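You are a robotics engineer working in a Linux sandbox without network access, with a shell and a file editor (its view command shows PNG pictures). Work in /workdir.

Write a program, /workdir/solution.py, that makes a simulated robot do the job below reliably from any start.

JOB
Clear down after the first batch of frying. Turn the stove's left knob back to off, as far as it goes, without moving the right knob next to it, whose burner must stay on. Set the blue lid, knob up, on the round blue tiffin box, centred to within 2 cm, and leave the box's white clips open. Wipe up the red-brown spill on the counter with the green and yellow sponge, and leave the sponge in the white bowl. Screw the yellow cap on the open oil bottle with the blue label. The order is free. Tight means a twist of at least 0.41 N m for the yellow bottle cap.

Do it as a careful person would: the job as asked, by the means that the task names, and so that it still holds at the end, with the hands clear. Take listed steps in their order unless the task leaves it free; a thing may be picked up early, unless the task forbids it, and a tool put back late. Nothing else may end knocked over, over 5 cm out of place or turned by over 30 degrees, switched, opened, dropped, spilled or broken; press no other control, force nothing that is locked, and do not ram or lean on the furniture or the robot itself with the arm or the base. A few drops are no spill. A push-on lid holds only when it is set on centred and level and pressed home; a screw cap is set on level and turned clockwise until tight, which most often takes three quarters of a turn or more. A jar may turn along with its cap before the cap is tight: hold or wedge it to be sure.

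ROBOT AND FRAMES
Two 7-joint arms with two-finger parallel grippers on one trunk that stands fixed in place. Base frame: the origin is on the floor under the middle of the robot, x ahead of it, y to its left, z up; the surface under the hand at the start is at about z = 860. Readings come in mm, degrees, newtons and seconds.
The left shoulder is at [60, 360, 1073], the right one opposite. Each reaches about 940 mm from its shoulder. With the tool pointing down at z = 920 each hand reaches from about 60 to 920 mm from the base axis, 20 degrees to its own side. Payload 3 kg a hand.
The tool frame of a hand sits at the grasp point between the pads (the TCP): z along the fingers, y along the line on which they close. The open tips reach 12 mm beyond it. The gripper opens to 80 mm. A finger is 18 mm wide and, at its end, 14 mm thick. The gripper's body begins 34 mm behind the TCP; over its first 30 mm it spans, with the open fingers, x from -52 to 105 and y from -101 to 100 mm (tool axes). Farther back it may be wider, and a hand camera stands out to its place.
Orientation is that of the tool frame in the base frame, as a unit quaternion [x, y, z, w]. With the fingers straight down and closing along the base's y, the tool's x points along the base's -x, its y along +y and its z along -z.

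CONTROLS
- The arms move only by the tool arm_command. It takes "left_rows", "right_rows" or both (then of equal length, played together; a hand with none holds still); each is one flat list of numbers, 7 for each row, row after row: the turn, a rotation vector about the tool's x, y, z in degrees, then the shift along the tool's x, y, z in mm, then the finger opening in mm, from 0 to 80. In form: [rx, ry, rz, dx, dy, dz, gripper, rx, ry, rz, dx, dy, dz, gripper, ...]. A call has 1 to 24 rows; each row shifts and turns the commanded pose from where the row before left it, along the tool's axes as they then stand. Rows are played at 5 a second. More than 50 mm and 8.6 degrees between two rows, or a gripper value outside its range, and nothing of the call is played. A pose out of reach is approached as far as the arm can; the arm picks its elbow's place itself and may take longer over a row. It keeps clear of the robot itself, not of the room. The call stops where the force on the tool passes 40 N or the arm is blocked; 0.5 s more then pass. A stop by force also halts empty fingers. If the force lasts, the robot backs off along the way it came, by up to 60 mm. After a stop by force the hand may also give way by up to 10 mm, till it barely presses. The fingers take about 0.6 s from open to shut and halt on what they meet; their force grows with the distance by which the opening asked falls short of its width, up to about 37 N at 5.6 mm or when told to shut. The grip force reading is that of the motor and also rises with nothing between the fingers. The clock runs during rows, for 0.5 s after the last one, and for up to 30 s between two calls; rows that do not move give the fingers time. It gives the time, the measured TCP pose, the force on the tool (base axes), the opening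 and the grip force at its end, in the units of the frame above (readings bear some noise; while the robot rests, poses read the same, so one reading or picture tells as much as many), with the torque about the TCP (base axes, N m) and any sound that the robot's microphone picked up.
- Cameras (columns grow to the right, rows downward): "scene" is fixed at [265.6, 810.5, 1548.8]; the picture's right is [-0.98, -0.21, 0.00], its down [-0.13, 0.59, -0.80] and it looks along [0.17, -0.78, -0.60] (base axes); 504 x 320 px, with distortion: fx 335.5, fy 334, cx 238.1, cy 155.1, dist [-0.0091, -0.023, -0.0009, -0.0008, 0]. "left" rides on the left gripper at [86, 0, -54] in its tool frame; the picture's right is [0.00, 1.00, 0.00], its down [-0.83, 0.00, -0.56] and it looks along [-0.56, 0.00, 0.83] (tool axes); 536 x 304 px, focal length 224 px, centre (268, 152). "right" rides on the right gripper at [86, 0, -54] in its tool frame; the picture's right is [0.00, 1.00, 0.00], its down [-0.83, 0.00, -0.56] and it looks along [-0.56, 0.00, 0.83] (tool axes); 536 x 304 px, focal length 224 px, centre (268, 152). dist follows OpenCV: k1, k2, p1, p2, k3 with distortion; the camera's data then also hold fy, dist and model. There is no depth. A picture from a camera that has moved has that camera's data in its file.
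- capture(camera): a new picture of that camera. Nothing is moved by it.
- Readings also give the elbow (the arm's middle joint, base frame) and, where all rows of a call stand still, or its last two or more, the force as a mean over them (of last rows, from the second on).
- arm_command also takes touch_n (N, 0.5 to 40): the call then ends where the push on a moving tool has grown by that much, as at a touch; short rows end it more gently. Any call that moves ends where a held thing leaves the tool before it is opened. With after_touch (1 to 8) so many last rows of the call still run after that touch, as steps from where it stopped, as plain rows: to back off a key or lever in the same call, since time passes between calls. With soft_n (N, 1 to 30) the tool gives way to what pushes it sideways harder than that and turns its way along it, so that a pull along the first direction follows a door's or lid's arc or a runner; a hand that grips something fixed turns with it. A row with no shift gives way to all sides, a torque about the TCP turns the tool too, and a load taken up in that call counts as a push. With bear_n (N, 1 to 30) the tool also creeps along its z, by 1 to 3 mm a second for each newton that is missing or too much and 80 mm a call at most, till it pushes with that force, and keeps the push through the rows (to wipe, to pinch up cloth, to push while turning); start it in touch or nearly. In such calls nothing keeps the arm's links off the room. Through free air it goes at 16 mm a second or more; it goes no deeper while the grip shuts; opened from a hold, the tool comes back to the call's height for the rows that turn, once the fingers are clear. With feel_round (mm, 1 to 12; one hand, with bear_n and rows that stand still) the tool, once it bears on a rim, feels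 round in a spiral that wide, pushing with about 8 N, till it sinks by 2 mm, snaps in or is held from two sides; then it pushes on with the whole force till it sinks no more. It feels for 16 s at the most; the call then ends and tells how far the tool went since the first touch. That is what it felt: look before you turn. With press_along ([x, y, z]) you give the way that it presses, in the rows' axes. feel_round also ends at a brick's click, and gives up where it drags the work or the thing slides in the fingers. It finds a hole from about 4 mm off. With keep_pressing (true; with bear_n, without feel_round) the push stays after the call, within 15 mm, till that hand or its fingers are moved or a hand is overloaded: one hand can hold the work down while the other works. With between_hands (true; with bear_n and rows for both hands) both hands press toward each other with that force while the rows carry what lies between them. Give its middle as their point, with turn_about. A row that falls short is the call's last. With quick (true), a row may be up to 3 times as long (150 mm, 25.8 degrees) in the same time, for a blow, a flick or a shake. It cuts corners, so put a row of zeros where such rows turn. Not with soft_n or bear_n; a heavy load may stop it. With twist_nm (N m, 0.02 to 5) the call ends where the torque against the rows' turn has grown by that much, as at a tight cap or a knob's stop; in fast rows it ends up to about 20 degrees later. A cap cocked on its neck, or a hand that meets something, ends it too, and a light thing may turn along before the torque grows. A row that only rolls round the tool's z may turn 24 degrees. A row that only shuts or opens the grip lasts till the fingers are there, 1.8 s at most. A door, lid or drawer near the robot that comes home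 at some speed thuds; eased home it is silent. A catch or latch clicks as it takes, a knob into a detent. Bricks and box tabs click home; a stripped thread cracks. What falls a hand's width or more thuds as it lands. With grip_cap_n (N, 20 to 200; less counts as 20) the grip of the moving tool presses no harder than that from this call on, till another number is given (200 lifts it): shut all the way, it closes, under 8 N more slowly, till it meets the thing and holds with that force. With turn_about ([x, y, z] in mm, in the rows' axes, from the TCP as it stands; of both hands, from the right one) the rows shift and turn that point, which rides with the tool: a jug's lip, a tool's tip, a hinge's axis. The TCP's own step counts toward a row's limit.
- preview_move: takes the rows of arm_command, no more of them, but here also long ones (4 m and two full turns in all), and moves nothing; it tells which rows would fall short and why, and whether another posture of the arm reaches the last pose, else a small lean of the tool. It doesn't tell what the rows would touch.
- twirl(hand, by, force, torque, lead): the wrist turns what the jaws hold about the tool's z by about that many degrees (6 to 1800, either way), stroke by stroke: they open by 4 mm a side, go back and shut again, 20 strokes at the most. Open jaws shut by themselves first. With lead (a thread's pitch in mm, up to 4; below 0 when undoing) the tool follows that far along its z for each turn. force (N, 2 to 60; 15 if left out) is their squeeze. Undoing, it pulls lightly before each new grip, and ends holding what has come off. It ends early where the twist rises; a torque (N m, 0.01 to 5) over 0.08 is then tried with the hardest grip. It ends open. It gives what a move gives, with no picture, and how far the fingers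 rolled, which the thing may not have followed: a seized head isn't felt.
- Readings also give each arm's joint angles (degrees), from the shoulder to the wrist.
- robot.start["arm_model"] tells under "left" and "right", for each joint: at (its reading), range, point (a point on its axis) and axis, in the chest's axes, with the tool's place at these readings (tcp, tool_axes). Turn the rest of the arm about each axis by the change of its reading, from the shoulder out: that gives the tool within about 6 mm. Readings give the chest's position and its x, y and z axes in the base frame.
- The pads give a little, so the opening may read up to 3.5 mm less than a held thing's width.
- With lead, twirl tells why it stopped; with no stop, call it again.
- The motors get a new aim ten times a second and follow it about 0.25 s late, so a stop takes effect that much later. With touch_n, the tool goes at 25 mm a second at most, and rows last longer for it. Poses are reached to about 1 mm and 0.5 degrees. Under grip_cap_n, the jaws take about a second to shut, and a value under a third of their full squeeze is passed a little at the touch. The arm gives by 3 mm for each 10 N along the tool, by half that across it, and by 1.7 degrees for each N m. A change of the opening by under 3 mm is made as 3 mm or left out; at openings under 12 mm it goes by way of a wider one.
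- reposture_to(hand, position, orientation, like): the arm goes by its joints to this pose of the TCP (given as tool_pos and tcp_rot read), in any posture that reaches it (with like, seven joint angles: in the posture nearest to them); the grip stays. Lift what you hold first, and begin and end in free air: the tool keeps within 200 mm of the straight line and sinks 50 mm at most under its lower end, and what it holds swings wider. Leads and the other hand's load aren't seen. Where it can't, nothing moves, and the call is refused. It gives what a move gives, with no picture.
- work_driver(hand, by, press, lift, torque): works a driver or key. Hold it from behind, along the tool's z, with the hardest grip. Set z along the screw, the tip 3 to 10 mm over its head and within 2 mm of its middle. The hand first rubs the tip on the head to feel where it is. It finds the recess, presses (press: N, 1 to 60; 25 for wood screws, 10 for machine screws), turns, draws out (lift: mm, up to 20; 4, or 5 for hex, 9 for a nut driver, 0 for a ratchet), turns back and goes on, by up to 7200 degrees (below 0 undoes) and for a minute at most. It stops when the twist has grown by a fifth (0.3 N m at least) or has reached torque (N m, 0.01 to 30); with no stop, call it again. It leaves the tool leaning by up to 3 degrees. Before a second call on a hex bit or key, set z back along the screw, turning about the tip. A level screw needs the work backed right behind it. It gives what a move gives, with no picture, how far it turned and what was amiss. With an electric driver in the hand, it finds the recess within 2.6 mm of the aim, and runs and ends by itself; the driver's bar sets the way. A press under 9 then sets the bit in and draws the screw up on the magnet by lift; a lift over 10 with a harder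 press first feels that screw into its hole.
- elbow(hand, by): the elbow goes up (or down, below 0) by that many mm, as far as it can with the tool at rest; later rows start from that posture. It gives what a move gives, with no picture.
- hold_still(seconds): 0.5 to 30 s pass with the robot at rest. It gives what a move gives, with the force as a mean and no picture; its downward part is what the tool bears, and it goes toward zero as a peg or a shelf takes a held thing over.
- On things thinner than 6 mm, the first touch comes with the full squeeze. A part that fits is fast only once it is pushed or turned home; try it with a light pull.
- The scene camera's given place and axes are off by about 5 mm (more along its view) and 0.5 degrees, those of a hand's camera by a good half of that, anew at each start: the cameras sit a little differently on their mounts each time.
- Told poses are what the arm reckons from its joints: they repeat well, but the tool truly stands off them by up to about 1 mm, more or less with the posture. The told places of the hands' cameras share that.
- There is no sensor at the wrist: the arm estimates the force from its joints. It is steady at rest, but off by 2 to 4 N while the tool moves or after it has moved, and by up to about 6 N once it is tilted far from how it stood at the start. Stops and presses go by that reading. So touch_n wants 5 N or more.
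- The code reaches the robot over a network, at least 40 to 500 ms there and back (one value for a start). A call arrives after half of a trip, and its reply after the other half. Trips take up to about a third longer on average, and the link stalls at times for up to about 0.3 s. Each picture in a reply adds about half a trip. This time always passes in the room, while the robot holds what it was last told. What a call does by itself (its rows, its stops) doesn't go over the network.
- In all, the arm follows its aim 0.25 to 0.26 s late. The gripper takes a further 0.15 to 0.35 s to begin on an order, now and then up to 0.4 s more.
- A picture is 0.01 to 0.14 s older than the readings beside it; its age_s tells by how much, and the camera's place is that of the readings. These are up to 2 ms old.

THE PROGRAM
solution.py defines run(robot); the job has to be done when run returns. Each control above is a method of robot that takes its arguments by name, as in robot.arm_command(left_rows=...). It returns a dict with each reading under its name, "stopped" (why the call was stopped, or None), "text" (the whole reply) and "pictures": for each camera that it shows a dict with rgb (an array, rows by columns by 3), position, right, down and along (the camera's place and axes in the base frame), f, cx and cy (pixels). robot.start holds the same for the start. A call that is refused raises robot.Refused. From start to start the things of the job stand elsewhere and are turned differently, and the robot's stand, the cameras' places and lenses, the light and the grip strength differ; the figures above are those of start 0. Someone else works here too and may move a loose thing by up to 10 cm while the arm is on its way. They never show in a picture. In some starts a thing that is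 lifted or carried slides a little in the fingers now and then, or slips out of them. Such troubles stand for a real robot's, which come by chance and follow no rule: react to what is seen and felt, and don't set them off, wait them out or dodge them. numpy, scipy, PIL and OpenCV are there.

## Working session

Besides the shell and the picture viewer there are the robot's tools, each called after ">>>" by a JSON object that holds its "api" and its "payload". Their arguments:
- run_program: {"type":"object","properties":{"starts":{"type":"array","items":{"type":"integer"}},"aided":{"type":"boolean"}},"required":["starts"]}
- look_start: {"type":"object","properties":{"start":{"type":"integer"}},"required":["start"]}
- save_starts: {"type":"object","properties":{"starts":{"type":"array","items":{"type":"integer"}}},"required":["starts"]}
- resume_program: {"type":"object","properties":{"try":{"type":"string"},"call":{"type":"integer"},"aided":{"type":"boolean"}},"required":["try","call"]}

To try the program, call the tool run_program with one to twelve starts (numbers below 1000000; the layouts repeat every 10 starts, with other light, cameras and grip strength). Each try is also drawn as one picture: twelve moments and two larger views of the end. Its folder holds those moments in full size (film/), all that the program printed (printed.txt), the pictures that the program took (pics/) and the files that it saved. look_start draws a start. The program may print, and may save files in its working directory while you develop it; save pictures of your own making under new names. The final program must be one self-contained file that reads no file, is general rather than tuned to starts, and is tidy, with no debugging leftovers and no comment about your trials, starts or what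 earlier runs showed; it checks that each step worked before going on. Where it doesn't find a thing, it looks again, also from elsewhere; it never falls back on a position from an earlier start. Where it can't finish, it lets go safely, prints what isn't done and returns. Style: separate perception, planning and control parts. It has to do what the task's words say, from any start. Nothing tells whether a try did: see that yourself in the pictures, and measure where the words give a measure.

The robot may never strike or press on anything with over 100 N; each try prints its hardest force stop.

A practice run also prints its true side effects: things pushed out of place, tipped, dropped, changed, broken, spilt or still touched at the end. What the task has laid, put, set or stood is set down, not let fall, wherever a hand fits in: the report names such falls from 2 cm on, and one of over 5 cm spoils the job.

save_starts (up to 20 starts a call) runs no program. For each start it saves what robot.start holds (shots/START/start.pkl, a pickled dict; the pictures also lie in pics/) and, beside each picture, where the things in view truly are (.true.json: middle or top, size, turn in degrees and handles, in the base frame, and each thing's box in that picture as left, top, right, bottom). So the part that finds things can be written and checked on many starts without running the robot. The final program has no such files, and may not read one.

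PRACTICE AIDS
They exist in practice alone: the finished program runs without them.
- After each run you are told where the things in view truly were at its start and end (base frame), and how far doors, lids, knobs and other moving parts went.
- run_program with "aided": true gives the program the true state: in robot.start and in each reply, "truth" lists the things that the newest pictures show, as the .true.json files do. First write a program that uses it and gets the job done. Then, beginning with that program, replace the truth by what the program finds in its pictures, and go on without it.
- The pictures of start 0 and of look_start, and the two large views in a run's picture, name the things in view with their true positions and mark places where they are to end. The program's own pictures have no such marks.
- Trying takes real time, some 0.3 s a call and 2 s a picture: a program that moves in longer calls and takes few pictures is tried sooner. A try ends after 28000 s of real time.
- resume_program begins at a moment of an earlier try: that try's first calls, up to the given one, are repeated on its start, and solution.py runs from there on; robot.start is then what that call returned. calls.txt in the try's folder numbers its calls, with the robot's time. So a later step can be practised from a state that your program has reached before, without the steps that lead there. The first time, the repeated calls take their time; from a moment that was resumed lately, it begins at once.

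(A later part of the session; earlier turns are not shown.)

>>> {"api": "run_program", "payload": {"starts": [306,320,321,322,323,324,325,326,327,328,329], "aided": true}}

```text
start 306: the program ran to its end; ended at 234 s after 115 calls; force stops 0; side effects: sponge was laid on the spill, not wiped over it; picture: runs/046_start306/film.png
truly, at the start (base frame, mm): left stove knob middle [934.0, 105.0, 906.0], turned to 90.0 degrees (shut 0.0, open 170.0); tiffin lid middle [314.0, 291.0, 879.0], turned -148.0 degrees; blue tiffin box middle [515.0, 253.0, 903.0], turned 20.0 degrees; sponge middle [320.0, 96.0, 876.0]; mixing bowl top [353.0, -352.0, 868.0], turned -15.0 degrees; blue oil bottle middle [475.0, -112.0, 961.0], turned -87.0 degrees; right stove knob middle [934.0, 15.0, 906.0], turned to 90.0 degrees (shut 0.0, open 170.0); side tiffin clip middle [606.0, 294.0, 906.0], turned to 100.0 degrees (shut 0.0, open 100.0); back tiffin clip middle [430.0, 305.0, 906.0], turned to 100.0 degrees (shut 0.0, open 100.0); front tiffin clip middle [498.0, 155.0, 906.0], turned to 100.0 degrees (shut 0.0, open 100.0); kadai pan middle [674.0, -140.0, 908.0], turned -90.0 degrees; mustard cup middle [602.0, -301.0, 885.0], turned -90.0 degrees; semolina plate middle [665.0, 530.0, 873.0], turned -90.0 degrees; cumin cup middle [562.0, -350.0, 885.0], turned -90.0 degrees; coriander cup middle [663.0, -311.0, 885.0], turned -90.0 degrees; chilli cup middle [624.0, -359.0, 885.0], turned -90.0 degrees
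truly, at the end (base frame, mm): left stove knob middle [934.0, 105.0, 906.0], turned to 90.0 degrees (shut 0.0, open 170.0); tiffin lid middle [518.0, 252.0, 960.0], turned -125.0 degrees; blue tiffin box middle [515.0, 253.0, 903.0], turned 20.0 degrees; sponge middle [320.0, 96.0, 876.0]; mixing bowl top [353.0, -352.0, 868.0], turned -15.0 degrees; blue oil bottle middle [475.0, -112.0, 961.0], turned -87.0 degrees; right stove knob middle [934.0, 15.0, 906.0], turned to 90.0 degrees (shut 0.0, open 170.0); back tiffin clip middle [431.0, 305.0, 906.0], turned to 100.0 degrees (shut 0.0, open 100.0); cereal bowl middle [353.0, -352.0, 894.0], turned -15.0 degrees; front tiffin clip middle [498.0, 155.0, 906.0], turned to 100.0 degrees (shut 0.0, open 100.0)
truly, parts that move: left stove knob turns from 0 (shut) to 170 (open) degrees: 90 at the start, 90 to 90 on the way, 90 at the end; right stove knob turns from 0 (shut) to 170 (open) degrees: 90 at the start, 90 to 90 on the way, 90 at the end; side tiffin clip turns from 0 (shut) to 100 (open) degrees: 100 at the start, 100 to 100 on the way, 100 at the end; back tiffin clip turns from 0 (shut) to 100 (open) degrees: 100 at the start, 100 to 100 on the way, 100 at the end; front tiffin clip turns from 0 (shut) to 100 (open) degrees: 100 at the start, 100 to 100 on the way, 100 at the end; top counter unit drawer slides from 0 (shut) to 475 (open) mm: 0 at the start, 0 to 0 on the way, 0 at the end
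Done: calibrate the hand cameras.
drop at 50
Trying to set the lid on the box: the lid slipped out of the left hand.
Done: set the lid on the box.
calls 115 cpu 54

start 320: the program ran to its end; ended at 380 s after 229 calls; force stops 0; side effects: sponge was laid on the spill, not wiped over it; picture: runs/046_start320/film.png
truly, at the start (base frame, mm): left stove knob middle [934.0, 5.0, 906.0], turned to 90.0 degrees (shut 0.0, open 170.0); tiffin lid middle [325.0, 308.0, 879.0], turned 164.0 degrees; blue tiffin box middle [626.0, 216.0, 903.0], turned -175.0 degrees; sponge middle [319.0, 7.0, 876.0]; mixing bowl top [385.0, -388.0, 868.0], turned -125.0 degrees; blue oil bottle middle [406.0, -117.0, 961.0], turned -8.0 degrees; right stove knob middle [934.0, -85.0, 906.0], turned to 90.0 degrees (shut 0.0, open 170.0); kadai pan middle [674.0, -240.0, 908.0], turned -90.0 degrees; side tiffin clip middle [528.0, 200.0, 906.0], turned to 100.0 degrees (shut 0.0, open 100.0); back tiffin clip middle [694.0, 144.0, 906.0], turned to 100.0 degrees (shut 0.0, open 100.0); front tiffin clip middle [667.0, 307.0, 906.0], turned to 100.0 degrees (shut 0.0, open 100.0); mustard cup middle [602.0, -401.0, 885.0], turned -90.0 degrees; salt jar lid middle [879.0, -256.0, 967.0], turned -90.0 degrees; blue work mat middle [734.0, -183.0, 861.0], turned -90.0 degrees; coriander cup middle [663.0, -411.0, 885.0], turned -90.0 degrees; cumin cup middle [563.0, -449.0, 885.0], turned -90.0 degrees
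truly, at the end (base frame, mm): left stove knob middle [934.0, 5.0, 906.0], turned to 90.0 degrees (shut 0.0, open 170.0); tiffin lid middle [426.0, 347.0, 879.0], turned -65.0 degrees; blue tiffin box middle [626.0, 216.0, 903.0], turned -175.0 degrees; sponge middle [319.0, 7.0, 876.0]; mixing bowl top [385.0, -388.0, 868.0], turned -125.0 degrees; blue oil bottle middle [406.0, -117.0, 961.0], turned -8.0 degrees; right stove knob middle [934.0, -85.0, 906.0], turned to 90.0 degrees (shut 0.0, open 170.0); cereal bowl middle [385.0, -388.0, 894.0], turned -125.0 degrees; side tiffin clip middle [528.0, 199.0, 906.0], turned to 100.0 degrees (shut 0.0, open 100.0)
truly, parts that move: left stove knob turns from 0 (shut) to 170 (open) degrees: 90 at the start, 90 to 90 on the way, 90 at the end; right stove knob turns from 0 (shut) to 170 (open) degrees: 90 at the start, 90 to 90 on the way, 90 at the end; side tiffin clip turns from 0 (shut) to 100 (open) degrees: 100 at the start, 100 to 100 on the way, 100 at the end; back tiffin clip turns from 0 (shut) to 100 (open) degrees: 100 at the start, 100 to 100 on the way, 100 at the end; front tiffin clip turns from 0 (shut) to 100 (open) degrees: 100 at the start, 100 to 100 on the way, 100 at the end; top counter unit drawer slides from 0 (shut) to 475 (open) mm: 0 at the start, 0 to 0 on the way, 0 at the end; second counter unit drawer slides from 0 (shut) to 475 (open) mm: 0 at the start, 0 to 0 on the way, 0 at the end
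Done: calibrate the hand cameras.
drop at 90
Trying to set the lid on the box: the lid slipped out of the left hand.
Trying to set the lid on the box: the lid is not to be seen.
Trying to set the lid on the box: the lid is not to be seen.
Trying to set the lid on the box: the lid is not to be seen.
NOT DONE: set the lid on the box.
calls 229 cpu 99

start 321: the program ran to its end; ended at 205 s after 99 calls; force stops 0; side effects: sponge was laid on the spill, not wiped over it; picture: runs/046_start321/film.png
truly, at the start (base frame, mm): left stove knob middle [934.0, 55.0, 906.0], turned to 90.0 degrees (shut 0.0, open 170.0); tiffin lid middle [320.0, 211.0, 879.0], turned 171.0 degrees; blue tiffin box middle [570.0, 243.0, 903.0], turned 57.0 degrees; sponge middle [318.0, 76.0, 876.0]; mixing bowl top [396.0, -414.0, 868.0], turned 163.0 degrees; blue oil bottle middle [314.0, -173.0, 961.0], turned 41.0 degrees; right stove knob middle [934.0, -35.0, 906.0], turned to 90.0 degrees (shut 0.0, open 170.0); side tiffin clip middle [619.0, 330.0, 906.0], turned to 100.0 degrees (shut 0.0, open 100.0); front tiffin clip middle [615.0, 154.0, 906.0], turned to 100.0 degrees (shut 0.0, open 100.0); back tiffin clip middle [471.0, 235.0, 906.0], turned to 100.0 degrees (shut 0.0, open 100.0); semolina plate middle [665.0, 480.0, 873.0], turned -90.0 degrees; kadai pan middle [674.0, -190.0, 908.0], turned -90.0 degrees; yellow bottle cap middle [320.0, -80.0, 868.0], turned -90.0 degrees
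truly, at the end (base frame, mm): left stove knob middle [934.0, 55.0, 906.0], turned to 90.0 degrees (shut 0.0, open 170.0); tiffin lid middle [574.0, 243.0, 963.0], turned 170.0 degrees; blue tiffin box middle [570.0, 243.0, 903.0], turned 57.0 degrees; sponge middle [318.0, 76.0, 876.0]; mixing bowl top [396.0, -414.0, 868.0], turned 163.0 degrees; blue oil bottle middle [314.0, -173.0, 961.0], turned 41.0 degrees; right stove knob middle [934.0, -35.0, 906.0], turned to 90.0 degrees (shut 0.0, open 170.0); back tiffin clip middle [471.0, 234.0, 906.0], turned to 100.0 degrees (shut 0.0, open 100.0); cereal bowl middle [396.0, -414.0, 894.0], turned 163.0 degrees
truly, parts that move: left stove knob turns from 0 (shut) to 170 (open) degrees: 90 at the start, 90 to 90 on the way, 90 at the end; right stove knob turns from 0 (shut) to 170 (open) degrees: 90 at the start, 90 to 90 on the way, 90 at the end; side tiffin clip turns from 0 (shut) to 100 (open) degrees: 100 at the start, 100 to 100 on the way, 100 at the end; front tiffin clip turns from 0 (shut) to 100 (open) degrees: 100 at the start, 100 to 100 on the way, 100 at the end; back tiffin clip turns from 0 (shut) to 100 (open) degrees: 100 at the start, 100 to 100 on the way, 100 at the end; top counter unit drawer slides from 0 (shut) to 475 (open) mm: 0 at the start, 0 to 0 on the way, 0 at the end
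Done: calibrate the hand cameras.
drop at 35
Trying to set the lid on the box: the lid slipped out of the left hand.
Done: set the lid on the box.
calls 99 cpu 41

start 322: the program ran to its end; ended at 184 s after 103 calls; force stops 0; side effects: sponge was laid on the spill, not wiped over it; picture: runs/046_start322/film.png
truly, at the start (base frame, mm): left stove knob middle [934.0, 105.0, 906.0], turned to 90.0 degrees (shut 0.0, open 170.0); tiffin lid middle [455.0, 273.0, 879.0], turned -45.0 degrees; blue tiffin box middle [762.0, 283.0, 903.0], turned 23.0 degrees; sponge middle [387.0, 59.0, 876.0]; blue oil bottle middle [436.0, -71.0, 961.0], turned 99.0 degrees; right stove knob middle [934.0, 15.0, 906.0], turned to 90.0 degrees (shut 0.0, open 170.0); kadai pan middle [674.0, -140.0, 908.0], turned -90.0 degrees; salt jar lid middle [879.0, -156.0, 967.0], turned -90.0 degrees; mustard cup middle [602.0, -301.0, 885.0], turned -90.0 degrees; coriander cup middle [663.0, -311.0, 885.0], turned -90.0 degrees; blue work mat middle [734.0, -83.0, 861.0], turned -90.0 degrees; spice spoon middle [687.0, -381.0, 907.0], turned -110.0 degrees; cumin cup middle [562.0, -350.0, 885.0], turned -90.0 degrees; chilli cup middle [624.0, -359.0, 885.0], turned -90.0 degrees; round spice box middle [624.0, -359.0, 890.0], turned -90.0 degrees; turmeric cup middle [685.0, -369.0, 885.0], turned -90.0 degrees
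truly, at the end (base frame, mm): left stove knob middle [934.0, 105.0, 906.0], turned to 90.0 degrees (shut 0.0, open 170.0); tiffin lid middle [764.0, 283.0, 960.0], turned -95.0 degrees; blue tiffin box middle [762.0, 283.0, 903.0], turned 23.0 degrees; sponge middle [387.0, 59.0, 876.0]; mixing bowl top [345.0, -338.0, 868.0], turned 9.0 degrees; blue oil bottle middle [436.0, -71.0, 961.0], turned 99.0 degrees; right stove knob middle [934.0, 15.0, 906.0], turned to 90.0 degrees (shut 0.0, open 170.0); cereal bowl middle [345.0, -338.0, 894.0], turned 9.0 degrees
truly, parts that move: left stove knob turns from 0 (shut) to 170 (open) degrees: 90 at the start, 90 to 90 on the way, 90 at the end; right stove knob turns from 0 (shut) to 170 (open) degrees: 90 at the start, 90 to 90 on the way, 90 at the end; back tiffin clip turns from 0 (shut) to 100 (open) degrees: 100 at the start, 100 to 100 on the way, 100 at the end; front tiffin clip turns from 0 (shut) to 100 (open) degrees: 100 at the start, 100 to 100 on the way, 100 at the end; side tiffin clip turns from 0 (shut) to 100 (open) degrees: 100 at the start, 100 to 100 on the way, 100 at the end; top counter unit drawer slides from 0 (shut) to 475 (open) mm: 0 at the start, 0 to 0 on the way, 0 at the end
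Done: calibrate the hand cameras.
drop at 50
Trying to set the lid on the box: the lid slipped out of the left hand.
Done: set the lid on the box.
calls 103 cpu 38

start 323: the program ran to its end; ended at 381 s after 213 calls; force stops 0; side effects: sponge was laid on the spill, not wiped over it; picture: runs/046_start323/film.png
truly, at the start (base frame, mm): left stove knob middle [934.0, 105.0, 906.0], turned to 90.0 degrees (shut 0.0, open 170.0); tiffin lid middle [386.0, 390.0, 879.0], turned 142.0 degrees; blue tiffin box middle [730.0, 315.0, 903.0], turned 83.0 degrees; sponge middle [362.0, 72.0, 876.0]; mixing bowl top [410.0, -331.0, 868.0], turned 5.0 degrees; blue oil bottle middle [412.0, -147.0, 961.0], turned -31.0 degrees; right stove knob middle [934.0, 15.0, 906.0], turned to 90.0 degrees (shut 0.0, open 170.0); back tiffin clip middle [645.0, 264.0, 906.0], turned to 100.0 degrees (shut 0.0, open 100.0); kadai pan middle [674.0, -140.0, 908.0], turned -90.0 degrees; side tiffin clip middle [735.0, 414.0, 906.0], turned to 100.0 degrees (shut 0.0, open 100.0); yellow bottle cap middle [320.0, -30.0, 868.0], turned -90.0 degrees; front tiffin clip middle [809.0, 255.0, 906.0], turned to 100.0 degrees (shut 0.0, open 100.0); cereal bowl middle [410.0, -331.0, 894.0], turned 5.0 degrees; mustard cup middle [602.0, -301.0, 885.0], turned -90.0 degrees; cumin cup middle [563.0, -349.0, 885.0], turned -90.0 degrees; coriander cup middle [663.0, -311.0, 885.0], turned -90.0 degrees
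truly, at the end (base frame, mm): left stove knob middle [934.0, 105.0, 906.0], turned to 90.0 degrees (shut 0.0, open 170.0); tiffin lid middle [564.0, 451.0, 881.0], turned 6.0 degrees; blue tiffin box middle [730.0, 315.0, 903.0], turned 83.0 degrees; sponge middle [362.0, 72.0, 876.0]; mixing bowl top [410.0, -331.0, 868.0], turned 5.0 degrees; blue oil bottle middle [412.0, -147.0, 961.0], turned -31.0 degrees; right stove knob middle [934.0, 15.0, 906.0], turned to 90.0 degrees (shut 0.0, open 170.0); cereal bowl middle [410.0, -331.0, 894.0], turned 5.0 degrees
truly, parts that move: left stove knob turns from 0 (shut) to 170 (open) degrees: 90 at the start, 90 to 90 on the way, 90 at the end; right stove knob turns from 0 (shut) to 170 (open) degrees: 90 at the start, 90 to 90 on the way, 90 at the end; back tiffin clip turns from 0 (shut) to 100 (open) degrees: 100 at the start, 100 to 100 on the way, 100 at the end; side tiffin clip turns from 0 (shut) to 100 (open) degrees: 100 at the start, 100 to 100 on the way, 100 at the end; front tiffin clip turns from 0 (shut) to 100 (open) degrees: 100 at the start, 100 to 100 on the way, 100 at the end
Done: calibrate the hand cameras.
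drop at 50
Trying to set the lid on the box: the lid slipped out of the left hand.
Trying to set the lid on the box: the lid is not to be seen.
Trying to set the lid on the box: the lid is not to be seen.
Trying to set the lid on the box: the lid is not to be seen.
NOT DONE: set the lid on the box.
calls 213 cpu 93

start 324: the program ran to its end; ended at 172 s after 99 calls; force stops 0; side effects: sponge was laid on the spill, not wiped over it; picture: runs/046_start324/film.png
truly, at the start (base frame, mm): left stove knob middle [934.0, 5.0, 906.0], turned to 90.0 degrees (shut 0.0, open 170.0); tiffin lid middle [349.0, 285.0, 879.0], turned -93.0 degrees; blue tiffin box middle [568.0, 132.0, 903.0], turned -3.0 degrees; sponge middle [275.0, 72.0, 876.0]; blue oil bottle middle [454.0, -218.0, 961.0], turned -115.0 degrees; right stove knob middle [934.0, -85.0, 906.0], turned to 90.0 degrees (shut 0.0, open 170.0); front tiffin clip middle [513.0, 49.0, 906.0], turned to 100.0 degrees (shut 0.0, open 100.0); back tiffin clip middle [512.0, 214.0, 906.0], turned to 100.0 degrees (shut 0.0, open 100.0); mustard cup middle [602.0, -401.0, 885.0], turned -90.0 degrees; cumin cup middle [563.0, -449.0, 885.0], turned -90.0 degrees; cereal bowl middle [397.0, -372.0, 894.0], turned 93.0 degrees; kadai pan middle [674.0, -240.0, 908.0], turned -90.0 degrees; side tiffin clip middle [668.0, 133.0, 906.0], turned to 100.0 degrees (shut 0.0, open 100.0); chilli cup middle [624.0, -459.0, 885.0], turned -90.0 degrees; coriander cup middle [663.0, -411.0, 885.0], turned -90.0 degrees; spice spoon middle [687.0, -481.0, 907.0], turned -110.0 degrees
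truly, at the end (base frame, mm): left stove knob middle [934.0, 5.0, 906.0], turned to 90.0 degrees (shut 0.0, open 170.0); tiffin lid middle [571.0, 130.0, 963.0], turned -93.0 degrees; blue tiffin box middle [568.0, 132.0, 903.0], turned -4.0 degrees; sponge middle [275.0, 72.0, 876.0]; mixing bowl top [397.0, -372.0, 868.0], turned 93.0 degrees; blue oil bottle middle [454.0, -218.0, 961.0], turned -115.0 degrees; right stove knob middle [934.0, -85.0, 906.0], turned to 90.0 degrees (shut 0.0, open 170.0); cereal bowl middle [397.0, -372.0, 894.0], turned 93.0 degrees; back tiffin clip middle [512.0, 214.0, 906.0], turned to 100.0 degrees (shut 0.0, open 100.0)
truly, parts that move: left stove knob turns from 0 (shut) to 170 (open) degrees: 90 at the start, 90 to 90 on the way, 90 at the end; right stove knob turns from 0 (shut) to 170 (open) degrees: 90 at the start, 90 to 90 on the way, 90 at the end; front tiffin clip turns from 0 (shut) to 100 (open) degrees: 100 at the start, 100 to 100 on the way, 100 at the end; back tiffin clip turns from 0 (shut) to 100 (open) degrees: 100 at the start, 100 to 100 on the way, 100 at the end; side tiffin clip turns from 0 (shut) to 100 (open) degrees: 100 at the start, 100 to 100 on the way, 100 at the end; top counter unit drawer slides from 0 (shut) to 475 (open) mm: 0 at the start, 0 to 0 on the way, 0 at the end
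Done: calibrate the hand cameras.
drop at 35
Trying to set the lid on the box: the lid slipped out of the left hand.
Done: set the lid on the box.
calls 99 cpu 42

start 325: the program ran to its end; ended at 165 s after 97 calls; force stops 0; side effects: sponge was laid on the spill, not wiped over it; picture: runs/046_start325/film.png
truly, at the start (base frame, mm): left stove knob middle [934.0, 55.0, 906.0], turned to 90.0 degrees (shut 0.0, open 170.0); tiffin lid middle [309.0, 357.0, 879.0], turned 19.0 degrees; blue tiffin box middle [668.0, 266.0, 903.0], turned -76.0 degrees; sponge middle [365.0, 98.0, 876.0]; mixing bowl top [317.0, -397.0, 868.0], turned -38.0 degrees; blue oil bottle middle [314.0, -169.0, 961.0], turned -83.0 degrees; right stove knob middle [934.0, -35.0, 906.0], turned to 90.0 degrees (shut 0.0, open 170.0); kadai pan middle [674.0, -190.0, 908.0], turned -90.0 degrees; front tiffin clip middle [572.0, 294.0, 906.0], turned to 100.0 degrees (shut 0.0, open 100.0); salt jar lid middle [879.0, -206.0, 967.0], turned -90.0 degrees; mustard cup middle [602.0, -351.0, 885.0], turned -90.0 degrees; coriander cup middle [663.0, -361.0, 885.0], turned -90.0 degrees; side tiffin clip middle [698.0, 171.0, 906.0], turned to 100.0 degrees (shut 0.0, open 100.0); spice spoon middle [687.0, -431.0, 907.0], turned -110.0 degrees; cumin cup middle [562.0, -400.0, 885.0], turned -90.0 degrees; chilli cup middle [624.0, -409.0, 885.0], turned -90.0 degrees
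truly, at the end (base frame, mm): left stove knob middle [934.0, 55.0, 906.0], turned to 90.0 degrees (shut 0.0, open 170.0); tiffin lid middle [670.0, 268.0, 960.0], turned 20.0 degrees; blue tiffin box middle [668.0, 266.0, 903.0], turned -76.0 degrees; sponge middle [365.0, 98.0, 876.0]; mixing bowl top [317.0, -397.0, 868.0], turned -38.0 degrees; blue oil bottle middle [314.0, -169.0, 961.0], turned -83.0 degrees; right stove knob middle [934.0, -35.0, 906.0], turned to 90.0 degrees (shut 0.0, open 170.0); cereal bowl middle [317.0, -397.0, 894.0], turned -38.0 degrees; front tiffin clip middle [572.0, 294.0, 906.0], turned to 100.0 degrees (shut 0.0, open 100.0)
truly, parts that move: left stove knob turns from 0 (shut) to 170 (open) degrees: 90 at the start, 90 to 90 on the way, 90 at the end; right stove knob turns from 0 (shut) to 170 (open) degrees: 90 at the start, 90 to 90 on the way, 90 at the end; front tiffin clip turns from 0 (shut) to 100 (open) degrees: 100 at the start, 100 to 100 on the way, 100 at the end; side tiffin clip turns from 0 (shut) to 100 (open) degrees: 100 at the start, 100 to 100 on the way, 100 at the end; back tiffin clip turns from 0 (shut) to 100 (open) degrees: 100 at the start, 100 to 100 on the way, 100 at the end; top counter unit drawer slides from 0 (shut) to 475 (open) mm: 0 at the start, 0 to 0 on the way, 0 at the end
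Done: calibrate the hand cameras.
drop at 50
Trying to set the lid on the box: the lid slipped out of the left hand.
Done: set the lid on the box.
calls 97 cpu 37

start 326: the program ran to its end; ended at 197 s after 117 calls; force stops 0; side effects: sponge was laid on the spill, not wiped over it; picture: runs/046_start326/film.png
truly, at the start (base frame, mm): left stove knob middle [934.0, 105.0, 906.0], turned to 90.0 degrees (shut 0.0, open 170.0); tiffin lid middle [314.0, 291.0, 879.0], turned -148.0 degrees; blue tiffin box middle [515.0, 253.0, 903.0], turned 20.0 degrees; sponge middle [320.0, 96.0, 876.0]; mixing bowl top [353.0, -352.0, 868.0], turned -15.0 degrees; blue oil bottle middle [475.0, -112.0, 961.0], turned -87.0 degrees; right stove knob middle [934.0, 15.0, 906.0], turned to 90.0 degrees (shut 0.0, open 170.0); kadai pan middle [674.0, -140.0, 908.0], turned -90.0 degrees; mustard cup middle [602.0, -301.0, 885.0], turned -90.0 degrees; side tiffin clip middle [606.0, 294.0, 906.0], turned to 100.0 degrees (shut 0.0, open 100.0); back tiffin clip middle [430.0, 305.0, 906.0], turned to 100.0 degrees (shut 0.0, open 100.0); cumin cup middle [562.0, -350.0, 885.0], turned -90.0 degrees; coriander cup middle [663.0, -311.0, 885.0], turned -90.0 degrees; chilli cup middle [624.0, -359.0, 885.0], turned -90.0 degrees; spice spoon middle [687.0, -381.0, 907.0], turned -110.0 degrees; round spice box middle [624.0, -359.0, 890.0], turned -90.0 degrees
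truly, at the end (base frame, mm): left stove knob middle [934.0, 105.0, 906.0], turned to 90.0 degrees (shut 0.0, open 170.0); tiffin lid middle [518.0, 254.0, 960.0], turned -168.0 degrees; blue tiffin box middle [515.0, 253.0, 903.0], turned 20.0 degrees; sponge middle [320.0, 96.0, 876.0]; mixing bowl top [353.0, -352.0, 868.0], turned -15.0 degrees; blue oil bottle middle [475.0, -112.0, 961.0], turned -87.0 degrees; right stove knob middle [934.0, 15.0, 906.0], turned to 90.0 degrees (shut 0.0, open 170.0); back tiffin clip middle [431.0, 305.0, 906.0], turned to 100.0 degrees (shut 0.0, open 100.0); cereal bowl middle [353.0, -352.0, 894.0], turned -15.0 degrees; front tiffin clip middle [499.0, 155.0, 906.0], turned to 100.0 degrees (shut 0.0, open 100.0)
truly, parts that move: left stove knob turns from 0 (shut) to 170 (open) degrees: 90 at the start, 90 to 90 on the way, 90 at the end; right stove knob turns from 0 (shut) to 170 (open) degrees: 90 at the start, 90 to 90 on the way, 90 at the end; side tiffin clip turns from 0 (shut) to 100 (open) degrees: 100 at the start, 100 to 100 on the way, 100 at the end; back tiffin clip turns from 0 (shut) to 100 (open) degrees: 100 at the start, 100 to 100 on the way, 100 at the end; front tiffin clip turns from 0 (shut) to 100 (open) degrees: 100 at the start, 100 to 100 on the way, 100 at the end
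Done: calibrate the hand cameras.
drop at 60
Trying to set the lid on the box: the lid slipped out of the left hand.
Done: set the lid on the box.
calls 117 cpu 60

start 327: the program ran to its end; ended at 196 s after 118 calls; force stops 0; side effects: sponge was laid on the spill, not wiped over it; picture: runs/046_start327/film.png
truly, at the start (base frame, mm): left stove knob middle [934.0, 105.0, 906.0], turned to 90.0 degrees (shut 0.0, open 170.0); tiffin lid middle [385.0, 274.0, 879.0], turned 87.0 degrees; blue tiffin box middle [599.0, 272.0, 903.0], turned 19.0 degrees; sponge middle [311.0, 110.0, 876.0]; mixing bowl top [318.0, -315.0, 868.0], turned -141.0 degrees; blue oil bottle middle [358.0, -104.0, 961.0], turned -94.0 degrees; right stove knob middle [934.0, 15.0, 906.0], turned to 90.0 degrees (shut 0.0, open 170.0); back tiffin clip middle [515.0, 326.0, 906.0], turned to 100.0 degrees (shut 0.0, open 100.0); mustard cup middle [602.0, -301.0, 885.0], turned -90.0 degrees; cumin cup middle [563.0, -349.0, 885.0], turned -90.0 degrees; kadai pan middle [674.0, -140.0, 908.0], turned -90.0 degrees; front tiffin clip middle [580.0, 174.0, 906.0], turned to 100.0 degrees (shut 0.0, open 100.0); side tiffin clip middle [691.0, 311.0, 906.0], turned to 100.0 degrees (shut 0.0, open 100.0); cereal bowl middle [318.0, -315.0, 894.0], turned -141.0 degrees; coriander cup middle [663.0, -311.0, 885.0], turned -90.0 degrees; chilli cup middle [624.0, -359.0, 885.0], turned -90.0 degrees
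truly, at the end (base frame, mm): left stove knob middle [934.0, 105.0, 906.0], turned to 90.0 degrees (shut 0.0, open 170.0); tiffin lid middle [599.0, 273.0, 960.0], turned 70.0 degrees; blue tiffin box middle [599.0, 272.0, 903.0], turned 19.0 degrees; sponge middle [311.0, 110.0, 876.0]; mixing bowl top [318.0, -315.0, 868.0], turned -141.0 degrees; blue oil bottle middle [358.0, -104.0, 961.0], turned -94.0 degrees; right stove knob middle [934.0, 15.0, 906.0], turned to 90.0 degrees (shut 0.0, open 170.0); cereal bowl middle [318.0, -315.0, 894.0], turned -141.0 degrees; back tiffin clip middle [516.0, 326.0, 906.0], turned to 100.0 degrees (shut 0.0, open 100.0)
truly, parts that move: left stove knob turns from 0 (shut) to 170 (open) degrees: 90 at the start, 90 to 90 on the way, 90 at the end; right stove knob turns from 0 (shut) to 170 (open) degrees: 90 at the start, 90 to 90 on the way, 90 at the end; back tiffin clip turns from 0 (shut) to 100 (open) degrees: 100 at the start, 100 to 100 on the way, 100 at the end; front tiffin clip turns from 0 (shut) to 100 (open) degrees: 100 at the start, 100 to 100 on the way, 100 at the end; side tiffin clip turns from 0 (shut) to 100 (open) degrees: 100 at the start, 100 to 100 on the way, 100 at the end
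Done: calibrate the hand cameras.
drop at 50
Trying to set the lid on the box: the lid slipped out of the left hand.
Done: set the lid on the box.
calls 118 cpu 52

start 328: the program ran to its end; ended at 182 s after 105 calls; force stops 0; side effects: sponge was laid on the spill, not wiped over it; picture: runs/046_start328/film.png
truly, at the start (base frame, mm): left stove knob middle [934.0, 105.0, 906.0], turned to 90.0 degrees (shut 0.0, open 170.0); tiffin lid middle [401.0, 318.0, 879.0], turned 81.0 degrees; blue tiffin box middle [658.0, 301.0, 903.0], turned -18.0 degrees; sponge middle [306.0, 165.0, 876.0]; blue oil bottle middle [400.0, -71.0, 961.0], turned -170.0 degrees; right stove knob middle [934.0, 15.0, 906.0], turned to 90.0 degrees (shut 0.0, open 170.0); back tiffin clip middle [624.0, 394.0, 906.0], turned to 100.0 degrees (shut 0.0, open 100.0); front tiffin clip middle [584.0, 234.0, 906.0], turned to 100.0 degrees (shut 0.0, open 100.0); side tiffin clip middle [755.0, 277.0, 906.0], turned to 100.0 degrees (shut 0.0, open 100.0); kadai pan middle [674.0, -140.0, 908.0], turned -90.0 degrees
truly, at the end (base frame, mm): left stove knob middle [934.0, 105.0, 906.0], turned to 90.0 degrees (shut 0.0, open 170.0); tiffin lid middle [661.0, 301.0, 960.0], turned 73.0 degrees; blue tiffin box middle [659.0, 301.0, 903.0], turned -18.0 degrees; sponge middle [306.0, 165.0, 876.0]; mixing bowl top [416.0, -320.0, 868.0], turned 95.0 degrees; blue oil bottle middle [400.0, -71.0, 961.0], turned -170.0 degrees; right stove knob middle [934.0, 15.0, 906.0], turned to 90.0 degrees (shut 0.0, open 170.0); cereal bowl middle [416.0, -320.0, 894.0], turned 95.0 degrees; front tiffin clip middle [585.0, 234.0, 906.0], turned to 100.0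 degrees (shut 0.0, open 100.0)
truly, parts that move: left stove knob turns from 0 (shut) to 170 (open) degrees: 90 at the start, 90 to 90 on the way, 90 at the end; right stove knob turns from 0 (shut) to 170 (open) degrees: 90 at the start, 90 to 90 on the way, 90 at the end; back tiffin clip turns from 0 (shut) to 100 (open) degrees: 100 at the start, 100 to 100 on the way, 100 at the end; front tiffin clip turns from 0 (shut) to 100 (open) degrees: 100 at the start, 100 to 100 on the way, 100 at the end; side tiffin clip turns from 0 (shut) to 100 (open) degrees: 100 at the start, 100 to 100 on the way, 100 at the end
Done: calibrate the hand cameras.
drop at 90
Trying to set the lid on the box: the lid slipped out of the left hand.
Done: set the lid on the box.
calls 105 cpu 37

start 329: the program ran to its end; ended at 184 s after 116 calls; force stops 0; side effects: sponge was laid on the spill, not wiped over it; picture: runs/046_start329/film.png
truly, at the start (base frame, mm): left stove knob middle [934.0, 105.0, 906.0], turned to 90.0 degrees (shut 0.0, open 170.0); tiffin lid middle [441.0, 279.0, 879.0], turned -94.0 degrees; blue tiffin box middle [428.0, 489.0, 903.0], turned 39.0 degrees; sponge middle [364.0, 93.0, 876.0]; mixing bowl top [330.0, -183.0, 868.0], turned -83.0 degrees; blue oil bottle middle [451.0, -49.0, 961.0], turned 92.0 degrees; right stove knob middle [934.0, 15.0, 906.0], turned to 90.0 degrees (shut 0.0, open 170.0); front tiffin clip middle [444.0, 391.0, 906.0], turned to 100.0 degrees (shut 0.0, open 100.0); side tiffin clip middle [501.0, 557.0, 906.0], turned to 100.0 degrees (shut 0.0, open 100.0); kadai pan middle [674.0, -140.0, 908.0], turned -90.0 degrees; semolina plate middle [665.0, 530.0, 873.0], turned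 -90.0 degrees; mustard cup middle [602.0, -301.0, 885.0], turned -90.0 degrees; cereal bowl middle [330.0, -183.0, 894.0], turned -83.0 degrees
truly, at the end (base frame, mm): left stove knob middle [934.0, 105.0, 906.0], turned to 90.0 degrees (shut 0.0, open 170.0); tiffin lid middle [430.0, 488.0, 960.0], turned -114.0 degrees; blue tiffin box middle [428.0, 489.0, 903.0], turned 39.0 degrees; sponge middle [364.0, 93.0, 876.0]; mixing bowl top [330.0, -183.0, 868.0], turned -83.0 degrees; blue oil bottle middle [451.0, -49.0, 961.0], turned 92.0 degrees; right stove knob middle [934.0, 15.0, 906.0], turned to 90.0 degrees (shut 0.0, open 170.0); front tiffin clip middle [444.0, 390.0, 906.0], turned to 100.0 degrees (shut 0.0, open 100.0); cereal bowl middle [330.0, -183.0, 894.0], turned -83.0 degrees; back tiffin clip middle [331.0, 511.0, 906.0], turned to 100.0 degrees (shut 0.0, open 100.0)
truly, parts that move: left stove knob turns from 0 (shut) to 170 (open) degrees: 90 at the start, 90 to 90 on the way, 90 at the end; right stove knob turns from 0 (shut) to 170 (open) degrees: 90 at the start, 90 to 90 on the way, 90 at the end; front tiffin clip turns from 0 (shut) to 100 (open) degrees: 100 at the start, 100 to 100 on the way, 100 at the end; side tiffin clip turns from 0 (shut) to 100 (open) degrees: 100 at the start, 100 to 100 on the way, 100 at the end; back tiffin clip turns from 0 (shut) to 100 (open) degrees: 100 at the start, 100 to 100 on the way, 100 at the end; top counter unit drawer slides from 0 (shut) to 475 (open) mm: 0 at the start, 0 to 0 on the way, 0 at the end
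Done: calibrate the hand cameras.
drop at 50
Trying to set the lid on the box: the lid slipped out of the left hand.
Done: set the lid on the box.
calls 116 cpu 41
```

```bash
cd /workdir; wc -l src/*.py; ls runs | tail -30
```

```text
   17 src/00_head.py
   56 src/10_geometry.py
   81 src/15_things.py
   87 src/20_view.py
  204 src/22_fit.py
  108 src/24_counter.py
   68 src/26_stove.py
  126 src/30_model.py
  319 src/35_planner.py
  147 src/40_control.py
  239 src/50_job.py
  264 src/60_steps.py
 1716 total
037_start308
037_start309
037_start310
037_start311
038_start303
039_start303
040_start305
041_start201
042_start300
042_start301
042_start302
042_start303
042_start304
042_start305
042_start306
042_start307
043_start300
044_start301
045_start303
046_start306
046_start320
046_start321
046_start322
046_start323
046_start324
046_start325
046_start326
046_start327
046_start328
046_start329
```

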